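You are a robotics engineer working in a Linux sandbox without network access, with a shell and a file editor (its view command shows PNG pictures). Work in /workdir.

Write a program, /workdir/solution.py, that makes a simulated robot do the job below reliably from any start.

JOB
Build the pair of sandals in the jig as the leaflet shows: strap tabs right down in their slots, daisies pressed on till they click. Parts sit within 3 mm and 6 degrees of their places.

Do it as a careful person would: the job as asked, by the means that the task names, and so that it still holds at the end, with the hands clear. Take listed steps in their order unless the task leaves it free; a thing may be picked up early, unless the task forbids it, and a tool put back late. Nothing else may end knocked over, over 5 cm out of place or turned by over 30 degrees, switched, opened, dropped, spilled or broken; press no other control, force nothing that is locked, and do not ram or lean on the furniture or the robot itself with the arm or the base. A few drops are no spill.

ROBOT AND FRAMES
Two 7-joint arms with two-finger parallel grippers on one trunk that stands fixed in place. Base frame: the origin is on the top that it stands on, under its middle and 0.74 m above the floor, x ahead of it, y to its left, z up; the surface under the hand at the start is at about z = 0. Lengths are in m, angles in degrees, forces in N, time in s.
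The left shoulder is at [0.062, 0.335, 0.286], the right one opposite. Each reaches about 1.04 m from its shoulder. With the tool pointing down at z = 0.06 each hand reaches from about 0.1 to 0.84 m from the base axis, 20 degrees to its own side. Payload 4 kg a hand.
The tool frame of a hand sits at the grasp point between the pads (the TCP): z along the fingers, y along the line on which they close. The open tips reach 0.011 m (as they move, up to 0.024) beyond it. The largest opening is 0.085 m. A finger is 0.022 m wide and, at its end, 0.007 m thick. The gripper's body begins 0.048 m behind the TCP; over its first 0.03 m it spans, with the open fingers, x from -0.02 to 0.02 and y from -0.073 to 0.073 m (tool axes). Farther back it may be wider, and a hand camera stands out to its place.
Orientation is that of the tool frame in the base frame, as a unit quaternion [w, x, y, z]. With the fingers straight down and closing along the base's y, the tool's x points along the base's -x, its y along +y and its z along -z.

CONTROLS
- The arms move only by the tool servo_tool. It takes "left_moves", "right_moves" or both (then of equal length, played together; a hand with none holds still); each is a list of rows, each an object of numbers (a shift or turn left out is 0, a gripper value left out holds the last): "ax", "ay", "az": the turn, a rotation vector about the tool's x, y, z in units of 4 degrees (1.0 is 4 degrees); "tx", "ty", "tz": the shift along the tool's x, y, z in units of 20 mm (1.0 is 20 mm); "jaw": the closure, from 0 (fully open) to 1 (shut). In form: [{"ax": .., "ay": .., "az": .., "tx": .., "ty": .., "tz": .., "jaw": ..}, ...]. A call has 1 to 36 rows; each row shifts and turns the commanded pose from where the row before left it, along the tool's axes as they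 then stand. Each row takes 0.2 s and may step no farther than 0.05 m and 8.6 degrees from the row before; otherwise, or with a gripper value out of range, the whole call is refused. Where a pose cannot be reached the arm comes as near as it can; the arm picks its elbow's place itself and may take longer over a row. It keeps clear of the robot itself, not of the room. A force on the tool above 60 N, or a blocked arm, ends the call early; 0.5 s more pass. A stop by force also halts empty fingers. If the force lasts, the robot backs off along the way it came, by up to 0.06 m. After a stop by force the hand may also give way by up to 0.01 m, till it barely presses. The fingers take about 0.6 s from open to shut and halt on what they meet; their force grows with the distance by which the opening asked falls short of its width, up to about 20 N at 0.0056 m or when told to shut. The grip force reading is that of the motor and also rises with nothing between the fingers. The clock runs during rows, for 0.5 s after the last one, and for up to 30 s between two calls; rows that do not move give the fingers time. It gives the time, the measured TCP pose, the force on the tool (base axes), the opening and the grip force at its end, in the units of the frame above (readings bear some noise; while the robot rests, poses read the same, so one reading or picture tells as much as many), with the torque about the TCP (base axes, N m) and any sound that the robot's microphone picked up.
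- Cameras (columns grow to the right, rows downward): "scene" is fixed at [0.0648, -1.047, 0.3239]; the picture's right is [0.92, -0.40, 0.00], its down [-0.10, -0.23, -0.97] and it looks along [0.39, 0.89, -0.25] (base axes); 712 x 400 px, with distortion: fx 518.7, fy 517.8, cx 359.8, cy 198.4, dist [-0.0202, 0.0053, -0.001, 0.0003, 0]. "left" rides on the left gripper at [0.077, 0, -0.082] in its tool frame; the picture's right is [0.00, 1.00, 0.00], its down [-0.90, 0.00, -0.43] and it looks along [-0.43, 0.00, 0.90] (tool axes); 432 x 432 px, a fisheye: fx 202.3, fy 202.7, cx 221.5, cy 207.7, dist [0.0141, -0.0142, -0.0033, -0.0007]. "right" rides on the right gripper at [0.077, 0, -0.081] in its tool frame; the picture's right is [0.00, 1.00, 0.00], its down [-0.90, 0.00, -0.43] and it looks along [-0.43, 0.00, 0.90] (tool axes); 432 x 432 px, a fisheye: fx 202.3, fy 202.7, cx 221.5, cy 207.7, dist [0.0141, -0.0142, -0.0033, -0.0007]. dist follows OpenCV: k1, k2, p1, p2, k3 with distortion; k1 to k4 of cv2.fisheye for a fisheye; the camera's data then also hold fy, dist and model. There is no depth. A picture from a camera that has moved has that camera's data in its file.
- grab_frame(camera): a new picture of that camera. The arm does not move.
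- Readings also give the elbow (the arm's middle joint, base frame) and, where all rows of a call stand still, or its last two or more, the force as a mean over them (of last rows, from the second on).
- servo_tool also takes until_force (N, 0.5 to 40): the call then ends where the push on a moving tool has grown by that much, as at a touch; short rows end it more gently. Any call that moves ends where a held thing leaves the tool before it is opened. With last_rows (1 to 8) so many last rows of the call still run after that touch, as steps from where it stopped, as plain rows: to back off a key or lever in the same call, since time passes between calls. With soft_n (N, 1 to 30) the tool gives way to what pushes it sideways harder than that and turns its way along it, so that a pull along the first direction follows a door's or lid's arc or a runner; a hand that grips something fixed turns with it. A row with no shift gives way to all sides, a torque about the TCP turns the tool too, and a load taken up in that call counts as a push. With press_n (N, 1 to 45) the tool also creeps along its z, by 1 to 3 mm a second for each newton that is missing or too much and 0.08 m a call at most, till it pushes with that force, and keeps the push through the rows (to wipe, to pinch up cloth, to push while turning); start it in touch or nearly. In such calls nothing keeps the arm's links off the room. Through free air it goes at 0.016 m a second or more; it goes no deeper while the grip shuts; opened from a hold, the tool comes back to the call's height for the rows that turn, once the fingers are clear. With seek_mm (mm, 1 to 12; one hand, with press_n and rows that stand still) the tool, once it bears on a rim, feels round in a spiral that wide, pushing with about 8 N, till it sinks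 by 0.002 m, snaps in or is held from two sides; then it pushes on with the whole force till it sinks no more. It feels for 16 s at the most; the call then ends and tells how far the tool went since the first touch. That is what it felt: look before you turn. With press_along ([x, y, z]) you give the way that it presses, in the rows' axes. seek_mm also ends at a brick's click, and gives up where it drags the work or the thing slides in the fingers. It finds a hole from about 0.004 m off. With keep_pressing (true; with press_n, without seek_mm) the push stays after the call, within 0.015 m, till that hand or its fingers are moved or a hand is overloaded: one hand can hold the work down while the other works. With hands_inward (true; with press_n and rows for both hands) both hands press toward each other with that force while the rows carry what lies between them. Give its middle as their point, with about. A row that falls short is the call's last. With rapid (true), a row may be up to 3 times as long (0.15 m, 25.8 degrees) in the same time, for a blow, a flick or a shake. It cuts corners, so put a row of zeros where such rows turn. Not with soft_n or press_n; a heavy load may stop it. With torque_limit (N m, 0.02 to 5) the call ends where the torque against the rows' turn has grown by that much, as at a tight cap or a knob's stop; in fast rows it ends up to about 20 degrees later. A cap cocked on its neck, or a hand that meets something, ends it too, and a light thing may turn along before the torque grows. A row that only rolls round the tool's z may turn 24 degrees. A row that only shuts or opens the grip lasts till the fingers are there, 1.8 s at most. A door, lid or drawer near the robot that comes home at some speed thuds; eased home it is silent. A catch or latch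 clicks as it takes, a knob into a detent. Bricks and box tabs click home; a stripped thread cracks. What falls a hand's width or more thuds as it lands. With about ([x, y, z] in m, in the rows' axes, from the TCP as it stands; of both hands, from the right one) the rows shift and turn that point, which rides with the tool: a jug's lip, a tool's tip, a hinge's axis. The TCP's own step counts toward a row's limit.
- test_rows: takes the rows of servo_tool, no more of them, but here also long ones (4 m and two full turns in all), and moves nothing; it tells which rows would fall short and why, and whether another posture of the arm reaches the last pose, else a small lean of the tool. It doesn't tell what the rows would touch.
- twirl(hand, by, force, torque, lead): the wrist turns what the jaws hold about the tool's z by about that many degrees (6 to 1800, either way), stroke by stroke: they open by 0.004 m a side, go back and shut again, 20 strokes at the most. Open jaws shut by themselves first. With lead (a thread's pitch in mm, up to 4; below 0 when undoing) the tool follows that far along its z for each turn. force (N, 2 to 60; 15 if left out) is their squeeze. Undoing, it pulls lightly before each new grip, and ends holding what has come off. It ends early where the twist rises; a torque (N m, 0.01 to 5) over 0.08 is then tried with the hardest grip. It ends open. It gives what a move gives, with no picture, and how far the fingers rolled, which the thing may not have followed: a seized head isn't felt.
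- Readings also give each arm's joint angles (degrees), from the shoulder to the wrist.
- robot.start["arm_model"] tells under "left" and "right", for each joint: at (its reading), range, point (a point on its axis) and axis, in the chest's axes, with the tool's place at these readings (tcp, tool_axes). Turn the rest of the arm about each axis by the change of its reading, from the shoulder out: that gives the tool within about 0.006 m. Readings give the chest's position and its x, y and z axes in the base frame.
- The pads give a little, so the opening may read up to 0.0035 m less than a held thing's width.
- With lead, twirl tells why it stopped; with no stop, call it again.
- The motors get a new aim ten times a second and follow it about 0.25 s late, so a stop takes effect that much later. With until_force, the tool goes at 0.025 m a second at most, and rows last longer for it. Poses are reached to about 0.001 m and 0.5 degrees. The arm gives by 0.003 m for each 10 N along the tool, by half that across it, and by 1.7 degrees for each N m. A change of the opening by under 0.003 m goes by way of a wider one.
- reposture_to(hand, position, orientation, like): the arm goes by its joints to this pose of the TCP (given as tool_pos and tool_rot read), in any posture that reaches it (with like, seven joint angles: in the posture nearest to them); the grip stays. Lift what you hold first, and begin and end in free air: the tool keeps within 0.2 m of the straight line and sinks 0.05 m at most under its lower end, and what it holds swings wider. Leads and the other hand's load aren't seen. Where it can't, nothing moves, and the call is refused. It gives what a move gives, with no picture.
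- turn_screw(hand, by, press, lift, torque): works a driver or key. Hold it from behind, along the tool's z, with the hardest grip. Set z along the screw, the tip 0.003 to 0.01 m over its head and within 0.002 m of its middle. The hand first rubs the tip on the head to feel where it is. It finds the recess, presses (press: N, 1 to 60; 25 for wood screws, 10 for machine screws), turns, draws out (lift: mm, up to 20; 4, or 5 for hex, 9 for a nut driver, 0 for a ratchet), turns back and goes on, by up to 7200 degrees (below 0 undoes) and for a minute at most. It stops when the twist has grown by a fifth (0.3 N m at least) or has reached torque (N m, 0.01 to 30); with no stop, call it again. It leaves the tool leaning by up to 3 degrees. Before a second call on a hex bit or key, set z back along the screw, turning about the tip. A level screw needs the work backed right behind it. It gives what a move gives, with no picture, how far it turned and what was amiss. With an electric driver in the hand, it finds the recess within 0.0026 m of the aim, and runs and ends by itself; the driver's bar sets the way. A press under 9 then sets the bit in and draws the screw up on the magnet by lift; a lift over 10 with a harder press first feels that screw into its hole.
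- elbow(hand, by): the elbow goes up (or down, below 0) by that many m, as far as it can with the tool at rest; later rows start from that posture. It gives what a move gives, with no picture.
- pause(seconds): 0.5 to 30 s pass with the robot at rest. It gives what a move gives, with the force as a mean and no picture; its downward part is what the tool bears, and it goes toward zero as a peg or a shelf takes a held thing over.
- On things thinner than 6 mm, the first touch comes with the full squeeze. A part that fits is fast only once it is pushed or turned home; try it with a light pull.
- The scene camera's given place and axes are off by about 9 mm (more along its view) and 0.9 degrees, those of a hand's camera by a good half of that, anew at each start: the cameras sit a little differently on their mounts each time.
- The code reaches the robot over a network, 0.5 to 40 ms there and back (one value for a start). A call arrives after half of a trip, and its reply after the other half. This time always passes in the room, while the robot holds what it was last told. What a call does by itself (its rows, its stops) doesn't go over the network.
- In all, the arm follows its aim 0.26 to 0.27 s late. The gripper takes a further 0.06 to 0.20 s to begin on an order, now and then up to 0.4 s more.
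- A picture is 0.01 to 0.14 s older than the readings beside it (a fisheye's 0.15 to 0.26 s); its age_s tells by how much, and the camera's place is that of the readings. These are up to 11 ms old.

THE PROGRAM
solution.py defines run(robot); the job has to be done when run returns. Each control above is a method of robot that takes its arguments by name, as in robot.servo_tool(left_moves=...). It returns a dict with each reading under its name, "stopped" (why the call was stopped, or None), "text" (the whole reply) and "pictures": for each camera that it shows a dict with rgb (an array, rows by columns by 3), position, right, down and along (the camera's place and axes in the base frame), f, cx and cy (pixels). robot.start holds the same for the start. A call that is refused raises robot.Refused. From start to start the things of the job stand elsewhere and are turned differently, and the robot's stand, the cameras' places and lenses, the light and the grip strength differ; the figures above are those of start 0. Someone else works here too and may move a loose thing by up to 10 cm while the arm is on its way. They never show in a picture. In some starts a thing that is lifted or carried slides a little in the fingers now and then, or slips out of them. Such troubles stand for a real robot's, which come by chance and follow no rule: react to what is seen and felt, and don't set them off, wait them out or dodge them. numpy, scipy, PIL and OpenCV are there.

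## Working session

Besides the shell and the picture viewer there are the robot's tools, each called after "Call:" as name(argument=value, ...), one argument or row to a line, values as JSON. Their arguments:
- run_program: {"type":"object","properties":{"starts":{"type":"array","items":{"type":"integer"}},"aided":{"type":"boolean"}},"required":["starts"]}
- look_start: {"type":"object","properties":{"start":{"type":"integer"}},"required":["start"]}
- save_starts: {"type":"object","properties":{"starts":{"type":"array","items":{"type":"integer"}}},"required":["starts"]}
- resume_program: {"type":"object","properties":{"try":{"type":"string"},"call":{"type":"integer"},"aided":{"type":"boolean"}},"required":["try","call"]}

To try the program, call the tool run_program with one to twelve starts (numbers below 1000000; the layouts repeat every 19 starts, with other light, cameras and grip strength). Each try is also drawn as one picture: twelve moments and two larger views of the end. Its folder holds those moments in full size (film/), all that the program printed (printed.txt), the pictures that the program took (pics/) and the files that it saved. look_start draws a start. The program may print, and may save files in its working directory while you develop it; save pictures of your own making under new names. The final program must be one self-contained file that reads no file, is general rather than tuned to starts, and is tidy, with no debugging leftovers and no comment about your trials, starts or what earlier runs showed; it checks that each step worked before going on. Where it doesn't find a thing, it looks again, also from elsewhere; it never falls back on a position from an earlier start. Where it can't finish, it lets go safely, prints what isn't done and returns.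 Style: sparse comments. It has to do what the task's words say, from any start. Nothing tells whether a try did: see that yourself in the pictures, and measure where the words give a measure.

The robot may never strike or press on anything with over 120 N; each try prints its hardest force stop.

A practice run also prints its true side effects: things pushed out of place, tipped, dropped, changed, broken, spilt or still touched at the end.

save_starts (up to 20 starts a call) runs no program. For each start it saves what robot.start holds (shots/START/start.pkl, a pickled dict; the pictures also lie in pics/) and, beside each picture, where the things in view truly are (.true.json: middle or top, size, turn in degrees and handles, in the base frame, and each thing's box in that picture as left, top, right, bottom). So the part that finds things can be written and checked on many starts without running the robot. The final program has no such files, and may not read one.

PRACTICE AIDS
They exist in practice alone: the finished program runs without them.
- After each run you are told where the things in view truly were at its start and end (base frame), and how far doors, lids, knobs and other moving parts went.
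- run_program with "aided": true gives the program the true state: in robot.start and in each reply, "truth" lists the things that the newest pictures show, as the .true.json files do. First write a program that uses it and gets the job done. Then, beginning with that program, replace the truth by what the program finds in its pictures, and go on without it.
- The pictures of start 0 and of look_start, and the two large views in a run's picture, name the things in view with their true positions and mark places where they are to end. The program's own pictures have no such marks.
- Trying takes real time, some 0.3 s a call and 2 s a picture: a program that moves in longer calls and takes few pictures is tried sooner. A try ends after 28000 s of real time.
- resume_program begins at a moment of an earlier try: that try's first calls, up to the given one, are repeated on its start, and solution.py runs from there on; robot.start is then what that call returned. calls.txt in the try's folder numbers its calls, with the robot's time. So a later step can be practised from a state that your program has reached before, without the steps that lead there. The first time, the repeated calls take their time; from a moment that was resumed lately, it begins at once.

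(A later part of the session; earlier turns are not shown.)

```bash
cd /workdir && cat src/10_geom.py src/20_vision.py
```

```text
"""Builds the pair of sandals in the jig, in the order of the leaflet."""
from collections import namedtuple
from functools import cached_property, lru_cache
from itertools import islice, product
from operator import itemgetter

import cv2
import numpy as np
from scipy import ndimage
from scipy.interpolate import CubicSpline
from scipy.optimize import least_squares
from scipy.spatial import cKDTree
from scipy.spatial.distance import cdist
from scipy.spatial.transform import Rotation

MM = 1e-3
DEG = np.pi / 180
UP = np.array([0.0, 0.0, 1.0])
SIDES = {"left": 1, "right": -1}


# ---------------------------------------------------------------- poses

def unit(v):
    return v / (np.linalg.norm(v, axis=-1, keepdims=True) + 1e-12)


def make_pose(rotation, position):
    pose = np.eye(4)
    pose[:3, :3], pose[:3, 3] = rotation, position
    return pose


def shift(x=0.0, y=0.0, z=0.0):
    return make_pose(np.eye(3), (x, y, z))


def turn(axis, degrees):
    i, j = {"x": (1, 2), "y": (2, 0), "z": (0, 1)}[axis]
    c, s = np.cos(degrees * DEG), np.sin(degrees * DEG)
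    pose = np.eye(4)
    pose[i, i], pose[i, j], pose[j, i], pose[j, j] = c, -s, s, c
    return pose


def inverse(pose):
    return make_pose(pose[:3, :3].T, -pose[:3, 3] @ pose[:3, :3])


def transform(pose, points):
    return np.asarray(points, float) @ pose[:3, :3].T + pose[:3, 3]


def rotation_matrix(vector):
    return cv2.Rodrigues(np.array(vector, float))[0]


def rotation_vector(matrix):
    return Rotation.from_matrix(matrix).as_rotvec()


def nudged(pose, change):
    """The pose shifted by change[:3] and turned in place by change[3:6], in base axes."""
    return make_pose(rotation_matrix(change[3:6]) @ pose[:3, :3], pose[:3, 3] + change[:3])


def difference(pose, origin):
    return np.r_[pose[:3, 3] - origin[:3, 3], rotation_vector(pose[:3, :3] @ origin[:3, :3].T)]


def apart(a, b):
    """Distance and angle in degrees between two poses."""
    change = difference(a, b)
    return np.linalg.norm(change[:3]), np.linalg.norm(change[3:]) / DEG


def angle_between(a, b):
    return np.arccos(np.clip(unit(a) @ unit(b), -1, 1)) / DEG


def wrap(degrees):
    return (degrees + 180) % 360 - 180


def heading(pose):
    return np.arctan2(pose[1, 0] - pose[0, 1], pose[0, 0] + pose[1, 1]) / DEG


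def lean(pose):
    return np.arccos(np.clip(pose[2, 2], -1, 1)) / DEG


def levelled(pose, height=None):
    x, y, z = pose[:3, 3]
    return shift(x, y, z if height is None else height) @ turn("z", heading(pose))


# ---------------------------------------------------------------- shapes

def rectangle(x0, x1, y0, y1):
    return np.array([(x0, y0), (x1, y0), (x1, y1), (x0, y1)], float)


def circle(x, y, radius, corners=16):
    angles = np.arange(corners) * 2 * np.pi / corners
    return np.c_[x + radius * np.cos(angles), y + radius * np.sin(angles)]


def anticlockwise(outline):
    outline = np.asarray(outline, float)
    return outline if cv2.contourArea(outline.astype(np.float32), True) > 0 else outline[::-1]


def along_outline(outline, spacing):
    """Evenly spaced points on a closed outline, and their outward normals."""
    sides = np.roll(outline, -1, 0) - outline
    lengths = np.linalg.norm(sides, axis=1)
    ends = np.cumsum(lengths)
    count = max(4, round(ends[-1] / spacing))
    way = (np.arange(count) + 0.5) * ends[-1] / count
    i = np.searchsorted(ends, way)
    points = outline[i] + sides[i] * (1 - (ends[i] - way) / lengths[i])[:, None]
    return points, unit(sides[i])[:, ::-1] * (1, -1)


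def at_height(points, height):
    return np.c_[points, np.broadcast_to(height, len(points))]


class Prism:
    """An outline (mm) drawn out from low to high; axes names its two directions and the third."""

    def __init__(self, outline, low, high, axes="xyz"):
        self.outline, self.low, self.high = anticlockwise(outline) * MM, low * MM, high * MM
        self.order = ["xyz".index(axis) for axis in axes]
        self.back = np.argsort(self.order)
        self.sides = np.roll(self.outline, -1, 0) - self.outline
        self.least = np.r_[self.outline.min(0), self.low]
        self.most = np.r_[self.outline.max(0), self.high]

    def encloses(self, points):
        offset = points[:, None] - self.outline
        spans = (offset[..., 1] >= 0) != (offset[..., 1] >= self.sides[:, 1])
        cross = offset[..., 0] * self.sides[:, 1] - offset[..., 1] * self.sides[:, 0]
        return (spans & (cross * self.sides[:, 1] < 0)).sum(1) % 2 == 1

    def distance(self, points, within):
        """Signed distances; those above `within` are only lower bounds."""
        points = points[:, self.order]
        beyond = np.maximum(self.least - points, points - self.most)
        result = np.linalg.norm(np.maximum(beyond, 0), axis=1)
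        near = result <= within
        if near.any():
            flat = points[near, :2]
            offset = flat[:, None] - self.outline
            share = np.clip((offset * self.sides).sum(2) / (self.sides ** 2).sum(1), 0, 1)
            gap = np.sqrt(((offset - share[..., None] * self.sides) ** 2).sum(2).min(1))
            both = np.c_[np.where(self.encloses(flat), -gap, gap), beyond[near, 2]]
            result[near] = np.linalg.norm(np.maximum(both, 0), axis=1) + np.minimum(both.max(1), 0)
        return result

    def blocks(self, eye, targets):
        """Which of the sight lines from the eye to the targets pass through the prism."""
        eye = eye[self.order]
        ways = targets[:, self.order] - eye + 1e-12
        a, b = (self.least - eye) / ways, (self.most - eye) / ways
        enter, leave = np.minimum(a, b).max(1).clip(0), np.maximum(a, b).min(1).clip(None, 1)
        hit = enter < leave
        if hit.any():
            start = eye[:2] + ways[hit, :2] * enter[hit, None]
            run = ways[hit, :2] * (leave - enter)[hit, None]
            offset = self.outline - start[:, None]
            det = run[:, :1] * self.sides[:, 1] - run[:, 1:] * self.sides[:, 0] + 1e-18
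            t = (offset[..., 0] * self.sides[:, 1] - offset[..., 1] * self.sides[:, 0]) / det
            s = (offset[..., 0] * run[:, 1:] - offset[..., 1] * run[:, :1]) / det
            hit[hit] = ((t >= 0) & (t <= 1) & (s >= 0) & (s <= 1)).any(1) | self.encloses(start)
        return hit

    def skin(self, spacing):
        """Points all over the surface."""
        ring = along_outline(self.outline, spacing)[0]
        if len(self.outline) <= 8:
            ring = np.vstack([ring, self.outline])
        xs, ys, zs = (np.linspace(a, b, int(np.ceil((b - a) / spacing)) + 1)
                      for a, b in zip(self.least, self.most))
        mesh = np.array(list(product(xs[1:-1], ys[1:-1]))).reshape(-1, 2)
        mesh = mesh[self.encloses(mesh)]
        layers = [at_height(ring, z) for z in zs] + [at_height(mesh, z) for z in zs[[0, -1]]]
        return np.vstack(layers)[:, self.back]

    def edges(self, spacing):
        """Rows of point, tangent and the normals of the two faces that meet there."""
        rows = [rim_edges(self.outline, self.high, spacing),
                rim_edges(self.outline, self.low, spacing, facing=-1)]
        normals = at_height(unit(self.sides)[:, ::-1] * (1, -1), 0)
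        upright = np.tile(UP, (len(normals), 1))
        for z in np.arange(self.low + spacing / 2, self.high, spacing):
            rows.append(np.stack(
                [at_height(self.outline, z), upright, normals, np.roll(normals, 1, 0)], 1))
        return np.vstack(rows)[..., self.back]


def rim_edges(outline, height, spacing, facing=1, outward=1):
    points, normals = along_outline(anticlockwise(outline), spacing)
    normals = at_height(normals * outward, 0)
    faces = np.tile(UP * facing, (len(points), 1))
    return np.stack([at_height(points, height), np.cross(faces, normals), faces, normals], 1)


def box(x0, x1, y0, y1, z0, z1):
    return Prism(rectangle(x0, x1, y0, y1), z0, z1)


class Edges:
    """Edges to look for: a "silhouette", the "rim" of a top face, or the rim of a dark "hole"."""

    def __init__(self, style, material, rows):
        self.style, self.material, self.rows = style, material, np.vstack(rows)


def silhouette(material, prisms, spacing):
    return Edges("silhouette", material, [prism.edges(spacing * MM) for prism in prisms])


def rims(material, outlines, height, spacing, style="rim"):
    outward = -1 if style == "hole" else 1
    return Edges(style, material, [
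        rim_edges(outline * MM, height * MM, spacing * MM, outward=outward) for outline in outlines])


class Shape:
    """A rigid body; x points to the toe and z up, from the underside, as it sits in the sandal."""

    def __init__(self, prisms, edges=(), spacing=6):
        self.prisms, self.edges = prisms, edges
        self.skin = np.vstack([prism.skin(spacing * MM) for prism in prisms])
        self.least, self.most = self.skin.min(0), self.skin.max(0)
        self.middle = (self.least + self.most) / 2
        self.radius = np.linalg.norm(self.skin - self.middle, axis=1).max()

    def blocks(self, eye, targets):
        return np.any([prism.blocks(eye, targets) for prism in self.prisms], 0)


# Measures of the kit in mm; the right foot mirrors the left.
FOOT = [
    (97.6, -12.5), (95.8, -0.8), (90.2, 10.1), (82.1, 18.9), (72.5, 26.7), (60.7, 32.1),
    (51.6, 35.0), (39.3, 37.9), (26.0, 38.2), (15.4, 36.8), (4.3, 35.3), (-7.5, 33.6),
    (-18.3, 32.4), (-29.1, 32.2), (-40.7, 31.7), (-51.7, 31.5), (-63.2, 30.6), (-75.4, 29.2),
    (-87.2, 24.0), (-95.5, 13.9), (-97.5, 1.5), (-94.7, -9.9), (-87.3, -18.5), (-77.7, -23.3),
    (-66.9, -24.9), (-55.7, -26.1), (-44.5, -25.1), (-33.3, -23.8), (-21.9, -23.1), (-10.5, -24.4),
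    (0.5, -26.9), (11.6, -29.6), (22.3, -33.0), (33.2, -36.2), (44.3, -37.7), (55.5, -38.3),
    (66.6, -38.1), (77.2, -35.6), (87.3, -31.1), (94.8, -23.4)]
FOOT_APART = 55.45
PINS = [(-102.6, 56.3), (102.6, 44.7), (-68.7, 91), (-68.7, 25.6), (58.3, 94.3), (65, 12.4)]
PEGS = [(68, -4.5), (-65, 2.6)]
THICKNESS = {"board": 9.2, "jig": 12, "sole": 8, "cork": 16, "footbed": 9}
TAB_LENGTH = 14
STUD_FOOT, STUD_TOP = 45.7, 51
STRAPS = {
    "toe strap": dict(place=(40, 0.25), width=27.7, tab=22, span=30, widest=21, arch=[
        (30.4, 14), (30.5, 21), (29.8, 28), (26.3, 34.3), (19.5, 39.8), (10, 42.6), (0, 43.7)]),
    "instep strap": dict(place=(-12, 4.45), width=19.6, tab=14, span=21.5, widest=38, arch=[
        (21.8, 14), (23.2, 24), (24.9, 35), (24, 45), (19.8, 52.4), (11.3, 58.3), (0, 60.2)]),
}


def foot_outline(side):
    knots = np.array(FOOT + FOOT[:1])
    spline = CubicSpline(np.arange(len(knots)), knots, bc_type="periodic")
    return spline(np.arange(0, len(FOOT), 0.5)) * (1, side)


def board_shape():
    plate = rectangle(-162.5, 162.5, -450, 450)
    holders = [box(117.5, 152.5, y - 42, y + 42, 0, 25) for y in (-340, -220, 220, 340)]
    return Shape([Prism(plate, 0, THICKNESS["board"])] + holders,
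                 [rims("board", [plate], THICKNESS["board"], 10)], spacing=40)


def leaflet_shape():
    base = box(-96.5, 96.5, -210, 210, 0, 2)
    sheet = Prism([(-96.5, 0), (-93, 0), (47.5, 264), (44.5, 265)], -210, 210, "xzy")
    prop = Prism([(-93, 0), (96.5, 0), (47.5, 264)], -130, 130, "xzy")
    return Shape([base, sheet, prop], spacing=16)


def wall_shape():
    return Shape([box(8, 200, -1000, 1000, 0, 1000)], spacing=500)


def trunk_shape():
    posts = [Prism(circle(60, y, 55), 0, 340) for y in (330, -330)]
    return Shape(posts + [Prism(circle(0, 0, 45), 0, 900)], spacing=40)


def jig_shape():
    top = THICKNESS["jig"]
    plate = rectangle(-118, 112, -115, 115)
    pins = [Prism(circle(x, y * side, 4, 10), top, top + 8) for x, y in PINS for side in (1, -1)]
    prints = [foot_outline(side) + (0, side * FOOT_APART) for side in (1, -1)]
    return Shape([Prism(plate, 0, top)] + pins, [rims("blue", prints, top, 2.5)], spacing=20)


def layer_shape(kind, side):
    top = THICKNESS[kind]
    body = Prism(foot_outline(side), 0, top)
    if kind == "sole":
        pegs = [Prism(circle(x, y * side, 4, 10), top, 28) for x, y in PEGS]
        return Shape([body] + pegs, [silhouette(kind, [body], 2.5)], spacing=9)
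    holes = [circle(x, y * side, 4.4) for x, y in PEGS] if kind == "cork" else []
    for strap, leg in product(STRAPS.values(), (1, -1)):
        x, y = strap["place"][0], side * strap["place"][1] + leg * strap["span"]
        half = strap["tab"] / 2 + 0.5
        holes.append(rectangle(x - half, x + half, y - 2, y + 2))
    edges = [rims(kind, [foot_outline(side)], top, 3), rims(kind, holes, top, 1.5, "hole")]
    return Shape([body], edges, spacing=9)


def strap_shape(kind):
    strap = STRAPS[kind]
    half = np.array(strap["arch"])
    knots = np.vstack([half, half[-2::-1] * (-1, 1)])
    way = np.r_[0, np.cumsum(np.linalg.norm(np.diff(knots, axis=0), axis=1))]
    spline, steps = CubicSpline(way, knots), np.linspace(0, way[-1], 33)
    across = 1.15 * unit(spline(steps, 1))[:, ::-1] * (1, -1)
    band = np.vstack([spline(steps) + across, (spline(steps) - across)[::-1]])
    prisms = [Prism(band, -strap["width"] / 2, strap["width"] / 2, "yzx")]
    tab = np.array([(-1.5, TAB_LENGTH), (-1.5, 2), (-0.5, 0), (0.5, 0), (1.5, 2), (1.5, TAB_LENGTH)])
    for leg in (1, -1):
        prisms.append(Prism(tab + (leg * strap["span"], 0), -strap["tab"] / 2, strap["tab"] / 2, "yzx"))
    edges = [silhouette("strap", prisms, 1.5)]
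    if kind == "toe strap":
        prisms += [Prism(circle(0, 0, 8), STUD_FOOT - 2, STUD_FOOT),
                   Prism(circle(0, 0, 2.3, 10), STUD_FOOT, STUD_TOP)]
    return Shape(prisms, edges, spacing=5)


def daisy_shape():
    angles = np.arange(48) * 7.5 * DEG
    off_petal = (angles + 22.5 * DEG) % (45 * DEG) - 22.5 * DEG
    radii = 9.6 * np.cos(off_petal) + np.sqrt(4.6 ** 2 - (9.6 * np.sin(off_petal)) ** 2)
    petals = np.c_[radii * np.cos(angles), radii * np.sin(angles)]
    edges = [rims("petal", [petals], 7.4, 1.5), rims("yolk", [circle(0, 0, 5.1, 32)], 9.1, 0.8)]
    return Shape([Prism(petals, 0, 7.3), Prism(circle(0, 0, 4), 7.3, 9)], edges, spacing=4)


@lru_cache(maxsize=None)
def shape_of(kind, side=0):
    if kind in STRAPS:
        return strap_shape(kind)
    if side:
        return layer_shape(kind, side)
    return {"board": board_shape, "leaflet": leaflet_shape, "wall": wall_shape,
            "trunk": trunk_shape, "jig": jig_shape, "daisy": daisy_shape}[kind]()


def tip_reach(opening):
    """How far the finger tips stand beyond the TCP."""
    return np.sqrt(0.0575 ** 2 - (opening / 2 - 0.0055) ** 2) - 0.0332


def both_fingers(outline, half_width):
    return [Prism(np.array(outline) * (side, 1), -half_width, half_width, "yzx") for side in (1, -1)]


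@lru_cache(maxsize=None)
def hand_shapes(opening_mm):
    """The finger ends, and the rest of the hand up to the wrist, in the tool frame."""
    y, z = opening_mm / 2, tip_reach(opening_mm * MM) / MM
    pad = [(y, z), (y + 7, z), (y + 7, z - 5), (y + 13, z - 7), (y + 14, z - 38), (y, z - 38)]
    knuckle = (np.interp(opening_mm, (0, 42, 85), (64, 70, 72)), -64 - opening_mm / 3.4)
    link = [(y + 1, z - 37), (y + 31, z - 42), knuckle, (knuckle[0] - 8, knuckle[1] - 6), (8, -84)]
    palm = [(-25, -48), (25, -48), (43, -80), (43, -100), (-43, -100), (-43, -80)]
    body = both_fingers(link, 19.5) + [Prism(palm, -22, 22, "yzx"), box(-57, 34, -20, 20, -122, -80)]
    wrist = [box(55, 100, -21, 21, -120, -80), box(0, 66, -46, 46, -165, -130),
             Prism(circle(0, 0, 40), -135, -100), Prism(circle(0, 0, 50), -360, -135)]
    return Shape(both_fingers(pad, 11), spacing=5), Shape(body, spacing=12), Shape(wrist, spacing=16)


def hand_things(tool, opening):
    return [Body(shape, tool) for shape in hand_shapes(int(np.clip(round(opening / MM), 0, 85)))]


class Body:
    def __init__(self, shape, pose):
        self.shape, self.pose = shape, pose

    @property
    def middle(self):
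        return transform(self.pose, self.shape.middle)

    def local(self, points):
        return (points - self.pose[:3, 3]) @ self.pose[:3, :3]

    def blocks(self, eye, targets):
        return self.shape.blocks(self.local(eye), self.local(targets))

    def outside(self, local):
        return np.maximum(self.shape.least - local, local - self.shape.most).max(-1)

    def gap(self, other, within):
        """The distance between the two bodies, or `within` if that is less."""
        pairs = ((self, other), (other, self))
        if any(a.outside(a.local(b.middle)) > b.shape.radius + within for a, b in pairs):
            return within
        for a, b in pairs:
            points = transform(inverse(a.pose) @ b.pose, b.shape.skin)
            points = points[a.outside(points) < max(within, 0)]
            for prism in a.shape.prisms if len(points) else ():
                within = min(within, prism.distance(points, max(within, 0)).min())
        return within


class Thing(Body):
    def __init__(self, kind, pose, side=0):
        super().__init__(shape_of(kind, side), pose)
        self.kind, self.side, self.quality = kind, side, 0.0


# ---------------------------------------------------------------- pictures

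# Ranges of redness, yellowness and lightness (logarithmic; see Shot.tones).
MATERIALS = {
    "blue": ((-0.3, 0.12), (-0.8, -0.16), (-1.2, 0.5)),
    "board": ((-0.1, 0.1), (-0.14, 0.13), (-0.45, 0.25)),
    "plate": ((-0.1, 0.12), (-0.14, 0.1), (0.1, 2)),
    "paper": ((-0.1, 0.12), (-0.1, 0.2), (-0.8, 2)),
    "wood": ((-0.1, 0.15), (0.23, 0.9), (-0.9, 0.5)),
    "sole": ((-0.06, 0.2), (-0.12, 0.2), (-4, -0.35)),
    "cork": ((-0.04, 0.22), (0.26, 1.0), (-0.8, 0.5)),
    "footbed": ((-0.1, 0.12), (-0.02, 0.24), (0.08, 2)),
    "strap": ((0.25, 4), (-0.5, 0.6), (-4, 2)),
    "toe strap": ((0.72, 4), (-0.5, 0.6), (-4, 2)),
    "instep strap": ((0.28, 0.78), (-0.5, 0.3), (-4, 2)),
    "petal": ((-0.1, 0.14), (-0.12, 0.2), (0.05, 2)),
    "yolk": ((-1.5, -0.07), (0.36, 4), (-0.7, 2)),
}
SOFTNESS = np.array([0.05, 0.06, 0.25])
CAMERA = make_pose(np.array([[0, -0.9027, -0.4303], [1, 0, 0], [0, -0.4303, 0.9027]]),
                   (0.077, 0, -0.0815))


def likeness(tones, material):
    low, high = np.transpose(MATERIALS[material])
    inside = np.minimum(tones - low, high - tones) / SOFTNESS
    return np.clip(0.5 + inside, 0, 1).prod(-1)


def sample(image, pixels, interpolation=cv2.INTER_LINEAR):
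    return cv2.remap(image, np.ascontiguousarray(pixels, np.float32), None, interpolation)


def reported_pose(picture):
    axes = np.transpose([picture["right"], picture["down"], picture["along"]])
    return make_pose(Rotation.from_matrix(axes).as_matrix(), picture["position"])


class Mount:
    """A hand camera's stated pose in the tool frame, and how far it really sits from that."""

    def __init__(self, picture, tool_position):
        axes = Rotation.from_matrix(CAMERA[:3, :3]).as_matrix()
        camera = reported_pose(picture)
        self.stated = make_pose(axes, (camera[:3, 3] - tool_position) @ camera[:3, :3] @ axes.T)
        self.error = np.eye(4)
        self.levels = []


class Shot:
    """A picture from a hand's fisheye camera."""

    def __init__(self, picture, mount, opening):
        self.rgb = np.asarray(picture["rgb"], np.float32)
        self.focal = np.array([picture["f"], picture["fy"]])
        self.centre = np.array([picture["cx"], picture["cy"]])
        self.bend = np.r_[picture["dist"][::-1], 1]
        self.mount, self.reported = mount, reported_pose(picture)
        self.tool = self.reported @ inverse(mount.stated)
        self.hand = hand_things(self.tool, opening)[:2]
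        x, y = self.centre.astype(int)
        mount.levels.append(np.log(np.median(self.rgb[y - 140:y + 20, x - 150:x + 150, 1]) + 6))

    @property
    def pose(self):
        return self.reported @ self.mount.error

    @property
    def eye(self):
        return self.pose[:3, 3]

    def project(self, points, pose=None):
        local = transform(inverse(self.pose if pose is None else pose), points)
        off_axis = np.linalg.norm(local[..., :2], axis=-1) + 1e-12
        angle = np.minimum(np.arctan2(off_axis, local[..., 2]), 1.3)
        scale = angle * np.polyval(self.bend, angle ** 2) / off_axis
        return local[..., :2] * scale[..., None] * self.focal + self.centre

    def rays(self, pixels):
        flat = (pixels - self.centre) / self.focal
        bent = angle = np.linalg.norm(flat, axis=-1, keepdims=True) + 1e-12
        for _ in range(5):
            angle = bent / np.polyval(self.bend, np.minimum(angle, 1.3) ** 2)
        local = np.concatenate([flat / bent * np.sin(angle), np.cos(angle)], -1)
        return local @ self.pose[:3, :3].T

    def tones(self, rgb):
        red, green, blue = np.moveaxis(np.log(np.maximum(rgb, 0) + 6), -1, 0)
        return np.stack([red - green + 0.65 * (blue - green) + 0.04, green - blue,
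                         green - float(np.median(self.mount.levels[:8]))], -1)

    def shows(self, points, things=()):
        """Which points are in the picture and hidden neither by the hand nor by the things."""
        pixels = self.project(points)
        seen = np.linalg.norm((pixels - self.centre) / self.focal, axis=1) < 1.04
        seen &= ((pixels > 4) & (pixels < np.array(self.rgb.shape[1::-1]) - 5)).all(1)
        for body in self.hand:
            seen[seen] = ~body.blocks(self.eye, points[seen])
        for thing in things:
            ends = points[seen] + 3 * MM * unit(self.eye - points[seen])
            seen[seen] = ~thing.blocks(self.eye, ends)
        return seen


# ---------------------------------------------------------------- fitting shapes to edges

def visible_edges(shot, shape, edges, pose, others):
    """The edge points that this picture should show, their pixels and outward normals."""
    eye = transform(inverse(pose), shot.eye)
    sight = unit(eye - edges.rows[:, 0])
    first, second = (sight * edges.rows[:, 2]).sum(1), (sight * edges.rows[:, 3]).sum(1)
    keep = first * second < 0 if edges.style == "silhouette" else first > 0.25
    points, tangents, face, flank = np.moveaxis(edges.rows[keep], 1, 0)
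    outward = unit(np.cross(tangents, sight[keep]))
    guide = face + flank if edges.style == "silhouette" else flank
    outward *= np.sign((outward * guide).sum(1))[:, None]
    pixel = np.linalg.norm(eye - points, axis=1, keepdims=True) / shot.focal[0]
    keep = np.ones(len(points), bool)
    for margin in (-3, 3):
        way = outward if edges.style == "silhouette" else flank
        keep[keep] = shot.shows(transform(pose, (points + margin * pixel * way)[keep]), others)
    if edges.style == "silhouette":
        for margin in (0.3, 2.5):
            beside = (points + margin * pixel * outward)[keep]
            keep[keep] = ~shape.blocks(eye, eye + 4 * (beside - eye))
    points, tangents, outward = points[keep], tangents[keep], outward[keep]
    pixels = shot.project(transform(pose, points))
    normals = unit(shot.project(transform(pose, points + 1e-4 * tangents)) - pixels)[:, ::-1] * (1, -1)
    beside = shot.project(transform(pose, points + 1e-4 * outward)) - pixels
    return points, pixels, normals * np.sign((normals * beside).sum(1))[:, None]


def find_edges(shot, edges, pixels, normals, reach):
    """Offsets along the normals to the most fitting step in the picture, and which are sound."""
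    steps = np.arange(-reach - 3, reach + 3.01, 0.5)
    rgb = sample(shot.rgb, pixels[:, None] + normals[:, None] * steps[:, None], cv2.INTER_CUBIC)
    tones = shot.tones(ndimage.gaussian_filter1d(rgb, 0.8, axis=1))
    alike = likeness(tones, edges.material)
    inner, outer = np.roll(alike, 3, 1), np.roll(alike, -4, 1)
    slope = np.gradient(tones, 0.5, axis=1)
    if edges.style == "hole":
        strength = -slope[..., 2] * 0.5
    elif edges.material == "strap":
        strength = -slope[..., 0] * 2
    elif edges.material == "yolk":
        strength = -slope[..., 1]
    elif edges.material in ("sole", "blue"):
        strength = slope[..., 2] + np.abs(slope[..., 1])
    else:
        strength = np.linalg.norm(slope * (2, 1.5, 1), axis=2)
    strength = np.maximum(strength, 0)
    score = strength / (strength + 0.12) * (0.1 + 0.9 * inner) * (1 - 0.6 * outer)
    score *= 1 - 0.4 * (steps / (reach + 1)) ** 2
    peak = (strength >= np.roll(strength, 1, 1)) & (strength >= np.roll(strength, -1, 1))
    score *= peak & (np.abs(steps) <= reach)
    rows, best = np.arange(len(pixels)), score.argmax(1).clip(6, len(steps) - 7)

    # Blur mixes light, not pixel values, so the exact place is taken in linear light.
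    light = (np.maximum(rgb, 0) / 255) ** 2.2
    contrast = light[rows, best + 4] - light[rows, best - 4]
    rise = ndimage.gaussian_filter1d((light * contrast[:, None]).sum(2), 1.3, axis=1, order=1)
    top = best - 2 + rise[rows[:, None], best[:, None] + np.arange(-2, 3)].argmax(1)
    a, b, c = rise[rows, top - 1], rise[rows, top], rise[rows, top + 1]
    fraction = np.clip(0.5 * (a - c) / np.minimum(a - 2 * b + c, -1e-12), -0.5, 0.5)
    return steps[top] + 0.5 * fraction, score[rows, best] > 0.12


def match_edges(shot, shape, pose, reach, others=()):
    """Model points with the pixels and normals of their edges, and how many were looked for."""
    matches, expected = [np.zeros((0, 7))], 0
    for edges in shape.edges:
        points, pixels, normals = visible_edges(shot, shape, edges, pose, others)
        if len(points):
            offsets, sound = find_edges(shot, edges, pixels, normals, reach)
            matches.append(np.c_[points, pixels + normals * offsets[:, None], normals][sound])
            expected += len(points)
    return np.vstack(matches), expected


def misses(shot, matches, pose, camera=None):
    pixels = shot.project(transform(pose, matches[:, :3]), camera)
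    return ((pixels - matches[:, 3:5]) * matches[:, 5:]).sum(1)


def leeway(across, up, tilt, yaw):
    """How far a pose may plausibly be off, from mm and degrees."""
    return np.array([across * MM, across * MM, up * MM, tilt * DEG, tilt * DEG, yaw * DEG])


LOOSE = leeway(30, 10, 15, 30)
LYING = leeway(30, 0.02, 0.01, 30)


class Fit:
    """Draws a shape onto its edges in the pictures; quality is the share of them that agree.

    The spread is in base axes about the shape's middle, or in the given frame.
    """

    def __init__(self, shape, shots, guess, spread=LOOSE, reaches=(6, 3, 2), others=(), frame=None):
        frame = shift(*transform(guess, shape.middle)) if frame is None else frame
        local = inverse(frame) @ guess
        self.pose, change = guess, np.zeros(6)

        def posed(change):
            return frame @ make_pose(rotation_matrix(change[3:]), change[:3]) @ local

        def errors(change):
            pose = posed(change)
            return np.concatenate([misses(shot, matches, pose) for shot, (matches, _) in zip(shots, found)])

        for reach in reaches:
            found = [match_edges(shot, shape, self.pose, reach, others) for shot in shots]
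            for scale in (0.6, 0.4, 0.25, 0.2):
                miss = errors(change)
                slope = np.transpose([errors(change + 1e-5 * d) - miss for d in np.eye(6)]) / 1e-5
                weighted = slope.T / (1 + (miss / (scale * reach)) ** 2) / reach
                change -= np.linalg.solve(weighted @ slope + np.diag(spread ** -2),
                                          weighted @ miss + change * spread ** -2)
            self.pose = posed(change)
        self.count = sum(expected for _, expected in found)
        self.quality = np.exp(-errors(change) ** 2).sum() / max(self.count, 30)


def calibrate(mount, shots, jig):
    """Finds how the camera sits on the hand from several views of the jig's footprints."""
    shape, values = shape_of("jig"), np.zeros(10)
    spread = np.r_[leeway(8, 8, 1, 1), 0.05, 0.05, 0.3 * MM, 0.5]

    def poses(values):
        return nudged(np.eye(4), values), nudged(jig, np.r_[values[6:9], 0, 0, values[9]])

    def errors(values):
        error, pose = poses(values)
        return np.concatenate([misses(shot, matches, pose, shot.reported @ error)
                               for shot, (matches, _) in zip(shots, found)] + [values / spread])

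    for reach in (24, 12, 5, 2.5, 2):
        found = [match_edges(shot, shape, poses(values)[1], reach) for shot in shots]
        values = least_squares(errors, values, loss="cauchy", f_scale=reach / 6, x_scale=MM).x
        mount.error = poses(values)[0]
    quality = np.exp(-errors(values) ** 2).sum() / max(sum(n for _, n in found), 300)
    return poses(values)[1], quality
```

```bash
cd /workdir && cat src/30_find.py src/40_arm.py src/50_plan.py
```

```text
# ---------------------------------------------------------------- finding things

class Plan:
    """The pictures laid over each other on a level plane."""

    CELL = 2.5 * MM
    CORNER = np.array([0.0, -0.9])
    CELLS = (360, 720)

    def __init__(self, shots, height, screens=()):
        self.height = height
        cells = np.moveaxis(np.indices(self.CELLS), 0, -1)
        points = at_height((self.CORNER + cells * self.CELL).reshape(-1, 2), height)
        self.points = points.reshape(*self.CELLS, 3)
        sparse = self.points[2::4, 2::4]
        self.tones, self.weights = [], []
        for shot in shots:
            seen = shot.shows(sparse.reshape(-1, 3), screens).reshape(sparse.shape[:2])
            detail = (shot.eye[2] - height) / np.linalg.norm(sparse - shot.eye, axis=2) ** 3
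            weight = ndimage.binary_erosion(seen) * np.minimum(detail, 12) ** 3
            self.weights.append(np.kron(weight, np.ones((4, 4))))
            self.tones.append(shot.tones(sample(shot.rgb, shot.project(self.points))))

    def blend(self, layers):
        return sum(w * layer for w, layer in zip(self.weights, layers)) / (sum(self.weights) + 1e-9)

    def material(self, name):
        return self.blend([likeness(tones, name) for tones in self.tones])

    def bare_table(self):
        return np.max([likeness(tones, "wood") * (weight > 1)
                       for tones, weight in zip(self.tones, self.weights)], 0)

    @cached_property
    def steps(self):
        """Edge strength as a complex number whose angle is twice that of the edge's normal."""
        layers = []
        for tones in self.tones:
            dx, dy = np.gradient(tones * (2, 2, 1), axis=(0, 1))
            layers.append(((dx + 1j * dy) ** 2).sum(2) / ((dx ** 2 + dy ** 2).sum(2) + 0.01))
        return ndimage.gaussian_filter(self.blend(layers), 1)

    def stencils(self, outline, angle, margin):
        """The turned outline's inside, a band round it, and its edge as in `steps`."""
        points = outline @ turn("z", angle)[:2, :2].T / self.CELL
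        half = (np.abs(points).max(0) + margin / self.CELL + 2).astype(int)
        inside = np.zeros(2 * half + 1, np.uint8)
        cv2.fillPoly(inside, [np.round((points + half)[:, ::-1] * 16).astype(np.int32)], 1, shift=4)
        away = cv2.distanceTransform(1 - inside, cv2.DIST_L2, 5) * self.CELL
        dx, dy = np.gradient(ndimage.gaussian_filter(inside.astype(float), 1))
        return [stencil / np.abs(stencil).sum()
                for stencil in (inside, (away > 0) & (away <= margin), (dx + 1j * dy) ** 2)]

    def best_poses(self, score, angles, count):
        """The poses at the highest peaks of score(angle), which is a layer of the plan."""
        scores = np.array([score(angle) for angle in angles], np.float32)
        poses = []
        for _ in range(count):
            a, i, j = np.unravel_index(scores.argmax(), scores.shape)
            if poses and scores[a, i, j] < 0.1:
                break
            x, y = self.CORNER + np.array([i, j]) * self.CELL
            poses.append(shift(x, y, self.height) @ turn("z", angles[a]))
            alike = np.abs(wrap(np.array(angles) - angles[a])) < 60
            scores[alike, max(i - 8, 0):i + 9, max(j - 8, 0):j + 9] = 0
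        return poses

    def outlines(self, outline, layer, angles, count, margin=8 * MM):
        """Where the outline best encloses the layer."""
        def score(angle):
            inside, band, edge = self.stencils(outline, angle, margin)
            support = correlate(self.steps.real, edge.real) + correlate(self.steps.imag, edge.imag)
            filled = correlate(layer, inside)
            return filled * (filled - correlate(layer, band) + 3 * support)
        return self.best_poses(score, angles, count)


def correlate(layer, stencil):
    return cv2.filter2D(np.ascontiguousarray(layer, np.float32), -1, stencil.astype(np.float32),
                        borderType=cv2.BORDER_CONSTANT)


def best_shots(shots, thing, screens=(), count=3):
    """The pictures that show the thing in most detail."""
    points = transform(thing.pose, thing.shape.skin[::12])

    def detail(shot):
        return shot.shows(points, screens).mean() ** 2 / np.linalg.norm(shot.eye - thing.middle)

    ranked = sorted(shots, key=detail, reverse=True)[:count]
    return [shot for shot in ranked if detail(shot) > 0.4 * detail(ranked[0])]


def confirmed(candidates, shots, screens, spread=LOOSE, reaches=(6, 4, 3, 2)):
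    """The candidates fitted to the pictures, the best first and none twice."""
    for thing in candidates:
        views = best_shots(shots, thing, screens)
        if views:
            fit = Fit(thing.shape, views, thing.pose, spread, reaches, screens)
            thing.pose, thing.quality = fit.pose, fit.quality
            if thing.kind in STRAPS:
                pixels = views[0].project(transform(thing.pose, thing.shape.skin))
                coloured = likeness(views[0].tones(sample(views[0].rgb, pixels[None])), thing.kind)
                thing.quality *= min(1, coloured.mean() / 0.5) ** 2
    kept = []
    for thing in sorted(candidates, key=lambda thing: -thing.quality):
        if all(np.linalg.norm(thing.middle - other.middle) > 0.02 for other in kept):
            kept.append(thing)
    return kept


def find_jig(shots):
    top = THICKNESS["board"] + THICKNESS["jig"]
    plan = Plan(shots, top * MM)
    blue, plate = plan.material("blue"), plan.material("plate")

    def score(angle):
        stencils = [plan.stencils((foot_outline(side) + (0, side * FOOT_APART)) * MM, angle, 0.012)
                    for side in (1, -1)]
        return sum(correlate(blue, inside - band) + correlate(plate, band - inside)
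                   for inside, band, _ in stencils)

    jig = Thing("jig", levelled(plan.best_poses(score, range(0, 360, 4), 1)[0], THICKNESS["board"] * MM))
    return confirmed([jig], best_shots(shots, jig, count=1), (), LYING, (12, 6, 3, 2))[0]


def find_furniture(shots):
    """The board, the leaflet, and the wall that rises behind the table."""
    plan = Plan(shots, 0)
    table = plan.bare_table()

    def cover(kind, layer, margin):
        def score(angle):
            inside, band, _ = plan.stencils(shape_of(kind).prisms[0].outline, angle, margin)
            return correlate(layer, inside - band)
        return Thing(kind, plan.best_poses(score, range(-20, 21), 1)[0])

    board = cover("board", np.maximum(1 - table, plan.material("board")), 0.01)
    board.pose = Fit(board.shape, shots, board.pose, LYING).pose
    local = transform(inverse(board.pose), plan.points)
    strip = (local[..., 0] > board.shape.most[0]) & (np.abs(local[..., 1]) < board.shape.most[1])
    widths = np.bincount((local[strip][:, 0] / plan.CELL).astype(int), table[strip])
    edge = (np.argmax(widths[:-4] - widths[4:]) + 2) * plan.CELL
    leaflet = cover("leaflet", (1 - table) * strip * (local[..., 0] < edge + 0.01), 0.008)
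    return board, leaflet, Thing("wall", board.pose @ shift(x=edge))


def find_layers(kind, shots, screens, height):
    plan = Plan(shots, height + THICKNESS[kind] * MM, screens)
    layer = plan.material(kind)
    candidates = [Thing(kind, levelled(pose, height), side) for side in (1, -1)
                  for pose in plan.outlines(foot_outline(side) * MM, layer, range(0, 360, 6), 5)]
    return confirmed(candidates, shots, screens)


def find_daisies(kind, shots, screens, height):
    plan = Plan(shots, height + 7 * MM, screens)
    petal, yolk = plan.material("petal"), plan.material("yolk")
    heart, ring, _ = plan.stencils(circle(0, 0, 5 * MM), 0, 6 * MM)
    around = plan.stencils(circle(0, 0, 15 * MM), 0, 6 * MM)[1]
    white = correlate(petal, ring)
    score = white * (correlate(yolk, heart) + white - correlate(petal, around))
    candidates = [Thing(kind, levelled(pose, height) @ turn("z", angle))
                  for pose in plan.best_poses(lambda _: score, [0], 6) for angle in (0, 15, 30)]
    return confirmed(candidates, shots, screens, leeway(10, 10, 10, 30), (4, 3, 2, 2))


def strap_poses(kind, shots, place):
    """Poses in which a strap near the place best covers the patches of its colour."""
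    shape = shape_of(kind)
    points = (shape.skin - shape.middle)[::len(shape.skin) // 120]
    rests = [turn("y", 0), turn("y", 90), turn("y", -90), turn("y", 180), turn("x", 90), turn("x", -90)]
    turns = np.array([(turn("z", yaw) @ rest)[:3, :3] for rest in rests for yaw in range(0, 180, 45)])
    middles = np.tile(place, (len(turns), 1))
    patches = []
    for shot in shots:
        sight = place - shot.eye
        axes = np.linalg.svd(sight[None])[2][1:]
        rays = shot.rays(np.argwhere(likeness(shot.tones(shot.rgb), kind) > 0.4)[:, ::-1])
        patch = rays @ axes.T * (sight @ sight) / np.maximum(rays @ sight, 1e-6)[:, None]
        patch = patch[np.linalg.norm(patch, axis=1) < 0.06]
        if len(patch) > 20:
            patches.append((shot.eye, sight, axes, patch[::1 + len(patch) // 130]))
    if not patches:
        return []
    for _ in range(25):
        arms = points @ turns.transpose(0, 2, 1)
        normal, pull, cost = np.diag([0.1] * 3 + [4e-5] * 3), 0, 0
        for eye, sight, axes, patch in patches:
            offsets = arms + middles[:, None] - eye
            drawn = offsets @ axes.T * ((sight @ sight) / (offsets @ sight))[..., None]
            gaps = ((drawn ** 2).sum(2)[..., None] - 2 * drawn @ patch.T + (patch ** 2).sum(1))
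            nearest = gaps.argmin(1)[..., None]
            miss = np.hstack([patch[gaps.argmin(2)] - drawn, patch - np.take_along_axis(drawn, nearest, 1)])
            levers = np.cross(np.hstack([arms, np.take_along_axis(arms, nearest, 1)])[:, :, None], axes)
            slope = np.concatenate([np.broadcast_to(axes, levers.shape), levers], 3)
            size = np.linalg.norm(miss, axis=2)
            weight = np.clip(size / (2 * MM) - 0.7, 0.02, 1) / (1 + (size / 0.012) ** 2) / size.shape[1]
            normal = normal + np.einsum("hpai,hpaj->hij", slope * weight[..., None, None], slope)
            pull = pull + np.einsum("hpai,hpa->hi", slope, miss * weight[..., None])
            cost = cost + np.clip(size, 2 * MM, 10 * MM).mean(1)
        change = np.linalg.solve(normal, pull[..., None])[..., 0] * 1.3
        middles = middles + change[:, :3]
        turns = Rotation.from_rotvec(change[:, 3:]).as_matrix() @ turns
    return [make_pose(turns[i], middles[i]) @ shift(*-shape.middle) for i in np.argsort(cost)[:5]]


def find_straps(kind, shots, screens, height):
    plan = Plan(shots, height + 0.025, screens)
    amount = 4 * ndimage.gaussian_filter(plan.material(kind), 0.022 / plan.CELL)
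    amount *= amount == ndimage.maximum_filter(amount, 9)
    candidates = []
    for place in plan.best_poses(lambda _: amount, [0], 3):
        views = best_shots(shots, Thing(kind, levelled(place, height)), screens)
        candidates += [Thing(kind, pose) for pose in strap_poses(kind, views, place[:3, 3])]
    return confirmed(candidates, shots, screens, reaches=(4, 3, 2, 2))


def find_parts(kind, shots, screens, height=6 * MM):
    """All parts of a kind that rest at about that height, the surest first."""
    finder = find_straps if kind in STRAPS else find_daisies if kind == "daisy" else find_layers
    return finder(kind, shots, screens, height)


# ---------------------------------------------------------------- the arms

UPPER_ARM, FOREARM, HAND = 0.4208, 0.3143, 0.3095
WIDEST = 0.085
STIFFNESS = 2200
DOWN = turn("x", 180)


class Setback(Exception):
    """A step did not go as it was meant to."""


def pointing_down(x, y, z, yaw=0.0):
    return shift(x, y, z) @ turn("z", yaw) @ DOWN


def straight(start, end, step=0.04):
    change = difference(end, start)
    distance, angle = apart(end, start)
    count = int(max(distance / step, angle / 7)) + 1
    return [nudged(start, change * (i + 1) / count) for i in range(count)]


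class Arm:
    def __init__(self, robot, name):
        self.robot, self.name, self.side = robot, name, SIDES[name]
        axes = robot.start["arm_model"][name]["point"]
        self.shoulder = np.add(robot.start["chest position"], (*axes[0][:2], axes[1][2]))
        self.read(robot.start)
        self.mount = Mount(robot.start["pictures"][name], self.pose[:3, 3])
        self.held, self.grip = None, None

    def read(self, reply):
        w, x, y, z = reply[f"{self.name}_tool_rot"]
        self.pose = make_pose(Rotation.from_quat([x, y, z, w]).as_matrix(), reply[f"{self.name}_tool_pos"])
        self.opening = reply[f"{self.name}_gripper_width"]
        self.force = np.array(reply[f"{self.name}_wrist_force"])
        self.joints = np.array(reply[f"{self.name}_joint angles"])
        self.reply = reply

    def look(self):
        picture = self.robot.grab_frame(camera=self.name)["pictures"][self.name]
        shot = Shot(picture, self.mount, self.opening)
        self.pose = shot.tool
        keep(self, picture)  #dbg
        return shot

    def bearing(self, point):
        x, y = (point - self.shoulder)[:2]
        return np.arctan2(y, x) / DEG

    def skeleton(self, tool):
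        """Shoulder, elbow (held upward), wrist and TCP."""
        wrist = tool[:3, 3] - HAND * tool[:3, 2]
        span = np.linalg.norm(wrist - self.shoulder)
        out = (wrist - self.shoulder) / span
        along = (span ** 2 + UPPER_ARM ** 2 - FOREARM ** 2) / (2 * span)
        rise = np.sqrt(max(UPPER_ARM ** 2 - along ** 2, 0)) * unit(UP - out[2] * out)
        return np.array([self.shoulder, self.shoulder + along * out + rise, wrist, tool[:3, 3]])

    def twist(self, tool):
        """How far the hand is turned from having its camera on the far side."""
        return wrap(heading(tool @ DOWN) - self.bearing(tool[:3, 3] - HAND * tool[:3, 2]))

    def strain(self, tool, slack=0):
        """How awkward the pose is for the arm; infinite where a joint comes near its stop."""
        tilt = lean(tool @ DOWN)
        if tilt > 70 + 5 * slack:
            return np.inf
        shoulder, elbow, wrist, _ = self.skeleton(tool)
        span = np.linalg.norm(wrist - shoulder)
        forward = 90 - angle_between(elbow - shoulder, (wrist - shoulder) * (1, 1, 0))
        bend = angle_between(wrist - elbow, tool[:3, 2])
        twist = abs(self.twist(tool)) + 0.6 * tilt
        excess = ((0.264 - span) / 0.01, (span - 0.705) / 0.015, (10 - forward) / 3,
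                  (bend - 106) / 6, (twist - 155) / 10, (abs(self.bearing(wrist)) - 110) / 10)
        if max(excess) > slack:
            return np.inf
        tight = max((0.3 - span) / 0.04, (span - 0.65) / 0.04, (16 - forward) / 6, 0)
        return (twist / 140) ** 4 + tight ** 2 + max(bend - 90, 15 - bend, 0) / 20

    def sweep(self, waypoints):
        """Poses a row apart through the waypoints, turning the way that the wrist can."""
        states = []
        for pose in waypoints:
            yaw = self.bearing(pose[:3, 3] - HAND * pose[:3, 2]) + self.twist(pose)
            tilt = rotation_vector((turn("z", -yaw) @ pose @ DOWN)[:3, :3]) / DEG
            states.append(np.r_[pose[:3, 3], tilt, yaw])
        legs = np.diff(states, axis=0)
        rows = np.maximum(np.linalg.norm(legs[:, :3], axis=1) / 0.04, np.linalg.norm(legs[:, 3:], axis=1) / 7)
        poses = []
        for first, leg, count in zip(states, legs, np.ceil(rows - 0.01).astype(int)):
            for state in first + leg * np.linspace(0, 1, count + 1)[1:, None]:
                tilt = make_pose(rotation_matrix(state[3:6] * DEG), 0)
                poses.append(shift(*state[:3]) @ turn("z", state[6]) @ tilt @ DOWN)
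        return poses

    def rows(self, poses):
        steps = (inverse(a) @ b for a, b in zip([self.pose] + poses, poses))
        values = (np.r_[step[:3, 3] / 0.02, rotation_vector(step[:3, :3]) / (4 * DEG)] for step in steps)
        return [dict(zip(("tx", "ty", "tz", "ax", "ay", "az"), row.tolist())) for row in values]

    def can_follow(self, poses):
        poses = poses[::-(1 + len(poses) // 37)][::-1] or [self.pose]
        reply = self.robot.test_rows(**{f"{self.name}_moves": self.rows(poses)})
        tested(reply)  #dbg
        return f"{self.name} hand would fall short" not in reply

    def follow(self, poses, opening=None, still=2, **options):
        rows = self.rows(poses) + [{} for _ in range(still)]
        if opening is not None:
            rows[0]["jaw"] = float(np.clip(1 - opening / WIDEST, 0, 1))
        last = poses[-1] if poses else self.pose  #dbg
        for first in range(0, len(rows), 36):
            self.read(self.robot.servo_tool(**{f"{self.name}_moves": rows[first:first + 36]}, **options))
            trace(self, last, len(rows), options)  #dbg
            if self.reply["stopped"]:
                return False
        return True

    def move(self, goal, step=0.04, **options):
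        return self.follow(straight(self.pose, goal, step), **options)

    def set_opening(self, opening):
        self.follow([], opening)

    def push(self, force, rows, direction=-UP, **options):
        along = (direction @ self.pose[:3, :3]).tolist()
        self.follow([], still=rows, press_n=force, press_along=along, **options)

    def ease(self):
        """Takes the load off the hand without lifting it."""
        for _ in range(3):
            if self.force[2] > 3:
                self.move(shift(z=(self.force[2] - 1.5) / STIFFNESS) @ self.pose, 5 * MM)

    def raise_elbow(self):
        self.read(self.robot.elbow(hand=self.name, by=0.2))
        trace(self, self.pose, "ELBOW", {})  #dbg

    def unwind(self, x, y, z):
        """Goes by the joints to a posture with the elbow up and the wrist straight."""
        bearing = self.bearing(np.array([x, y, z]))
        tool = pointing_down(x, y, z, bearing)
        upper, fore = np.arccos(unit(np.diff(self.skeleton(tool), axis=0))[:2, 2]) / DEG
        like = np.array([-self.side * bearing, upper, 0, fore - upper, 0, 180 - fore, 0])
        orientation = np.roll(Rotation.from_matrix(tool[:3, :3]).as_quat(), 1)
        self.read(self.robot.reposture_to(hand=self.name, position=tool[:3, 3].tolist(),
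                                          orientation=orientation.tolist(), like=like.tolist()))
        trace(self, tool, "UNWIND", {})  #dbg
        self.follow([])


# ---------------------------------------------------------------- grasps and clear ways

Grasp = namedtuple("Grasp", "tool width opening cost final")


def make_grasps(tip, attitude, width, cost, final):
    """Grasps with the finger tips' middle at `tip` (mm), the camera on either side."""
    tool = shift(*np.multiply(tip, MM)) @ attitude @ DOWN @ shift(z=-tip_reach(width * MM))
    return [Grasp(tool @ turn("z", flip), width * MM, min(WIDEST, (width + play) * MM), cost + extra, final)
            for flip in (0, 180) for play, extra in ((18, 0), (8, 0.6))]


def flat_grasps(x, y, yaw, width, pitches, cost=0.0):
    grasps = []
    for pitch in pitches:
        rise = 11 * np.sin(pitch * DEG)
        tip = transform(turn("z", yaw), (-np.clip(rise, -6, 6), 0, 1.3 + abs(rise))) + (x, y, 0)
        grasps += make_grasps(tip, turn("z", yaw) @ turn("y", pitch), width,
                              cost + abs(pitch) / 12, abs(pitch) <= 20)
    return grasps


def strap_grasps(kind):
    """Across the legs, coming from any side."""
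    half = STRAPS[kind]["width"] / 2
    width, height = 2 * shape_of(kind).most[1] / MM, STRAPS[kind]["widest"]
    grasps = []
    for pitch in range(-165, 181, 15):
        attitude = turn("y", pitch)
        tip, *corners = transform(attitude, [(0, 0, -10), (11, 0, -10), (-11, 0, -10)]) + (0, 0, height)
        if abs(pitch) <= 15:
            tip[2] += max(0, TAB_LENGTH + 1.5 - min(corner[2] for corner in corners))
        elif abs(pitch) < 165:
            way = -np.sign(pitch)
            tip[0] -= way * max(0, max(way * corner[0] for corner in corners) - half + 1.5)
        grasps += make_grasps(tip, attitude, width, 0.7 * bool(pitch), abs(pitch) <= 15)
    return grasps


@lru_cache(maxsize=None)
def grasps_for(kind, side):
    if kind in STRAPS:
        return strap_grasps(kind)
    if kind == "daisy":
        return [grasp for yaw in np.arange(22.5, 180, 45)
                for grasp in flat_grasps(0, 0, yaw, 27, (0, 15, -15, 30, -30, 45, -45))]
    return flat_grasps(-27, 4.1 * side, 2 * side, 57, (0, 10, -10, 20, -20, 30, -30))


class Scene:
    """What stands on the table, as last seen."""

    def __init__(self):
        self.fixtures = [Thing("trunk", np.eye(4))]
        self.board = self.leaflet = self.jig = None
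        self.loose, self.built = [], {}

    def things(self, without=None):
        things = [self.board, self.leaflet, self.jig, *self.loose, *self.built.values()]
        return [thing for thing in things if thing is not None and thing is not without]

    def screens(self, without=None):
        """The things tall enough to hide others."""
        return [thing for thing in self.things(without) if thing.kind in ("leaflet", "daisy", *STRAPS)]

    def room(self, body, within, without=None):
        within = min(within, (body.shape.skin @ body.pose[2, :3]).min() + body.pose[2, 3])
        for thing in self.fixtures + self.things(without):
            within = thing.gap(body, within)
        return within

    def hand_room(self, tool, opening, within, without=None):
        for body, margin in zip(hand_things(tool, opening), (0, 4 * MM, 7 * MM)):
            within = self.room(body, within + margin, without) - margin
            if within < -3 * MM:
                break
        return within

    def is_clear(self, tool, grasp, part):
        """Whether the hand can come in along its fingers and close on the part there."""
        stages = [(0, grasp.width)] + [(back, grasp.opening) for back in (0, 0.015, 0.04, STAND_OFF)]
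        return all(self.hand_room(tool @ shift(z=-back), opening, MM, part) > 0.4 * MM
                   for back, opening in stages)

    def free_spots(self, part):
        """Places on the board with nothing near them, the most open first."""
        points = np.vstack([transform(thing.pose, thing.shape.skin) for thing in self.things(part)[1:]])
        nearest = cKDTree(points[:, :2])
        spots = transform(self.board.pose, [(x, y, THICKNESS["board"] * MM) for x in (-0.05, 0, 0.04)
                                            for y in np.arange(-0.36, 0.37, 0.04)])
        gaps = nearest.query(spots[:, :2])[0]
        return [spots[i] for i in np.argsort(-gaps) if gaps[i] > part.shape.radius]


STAND_OFF = 0.07
```

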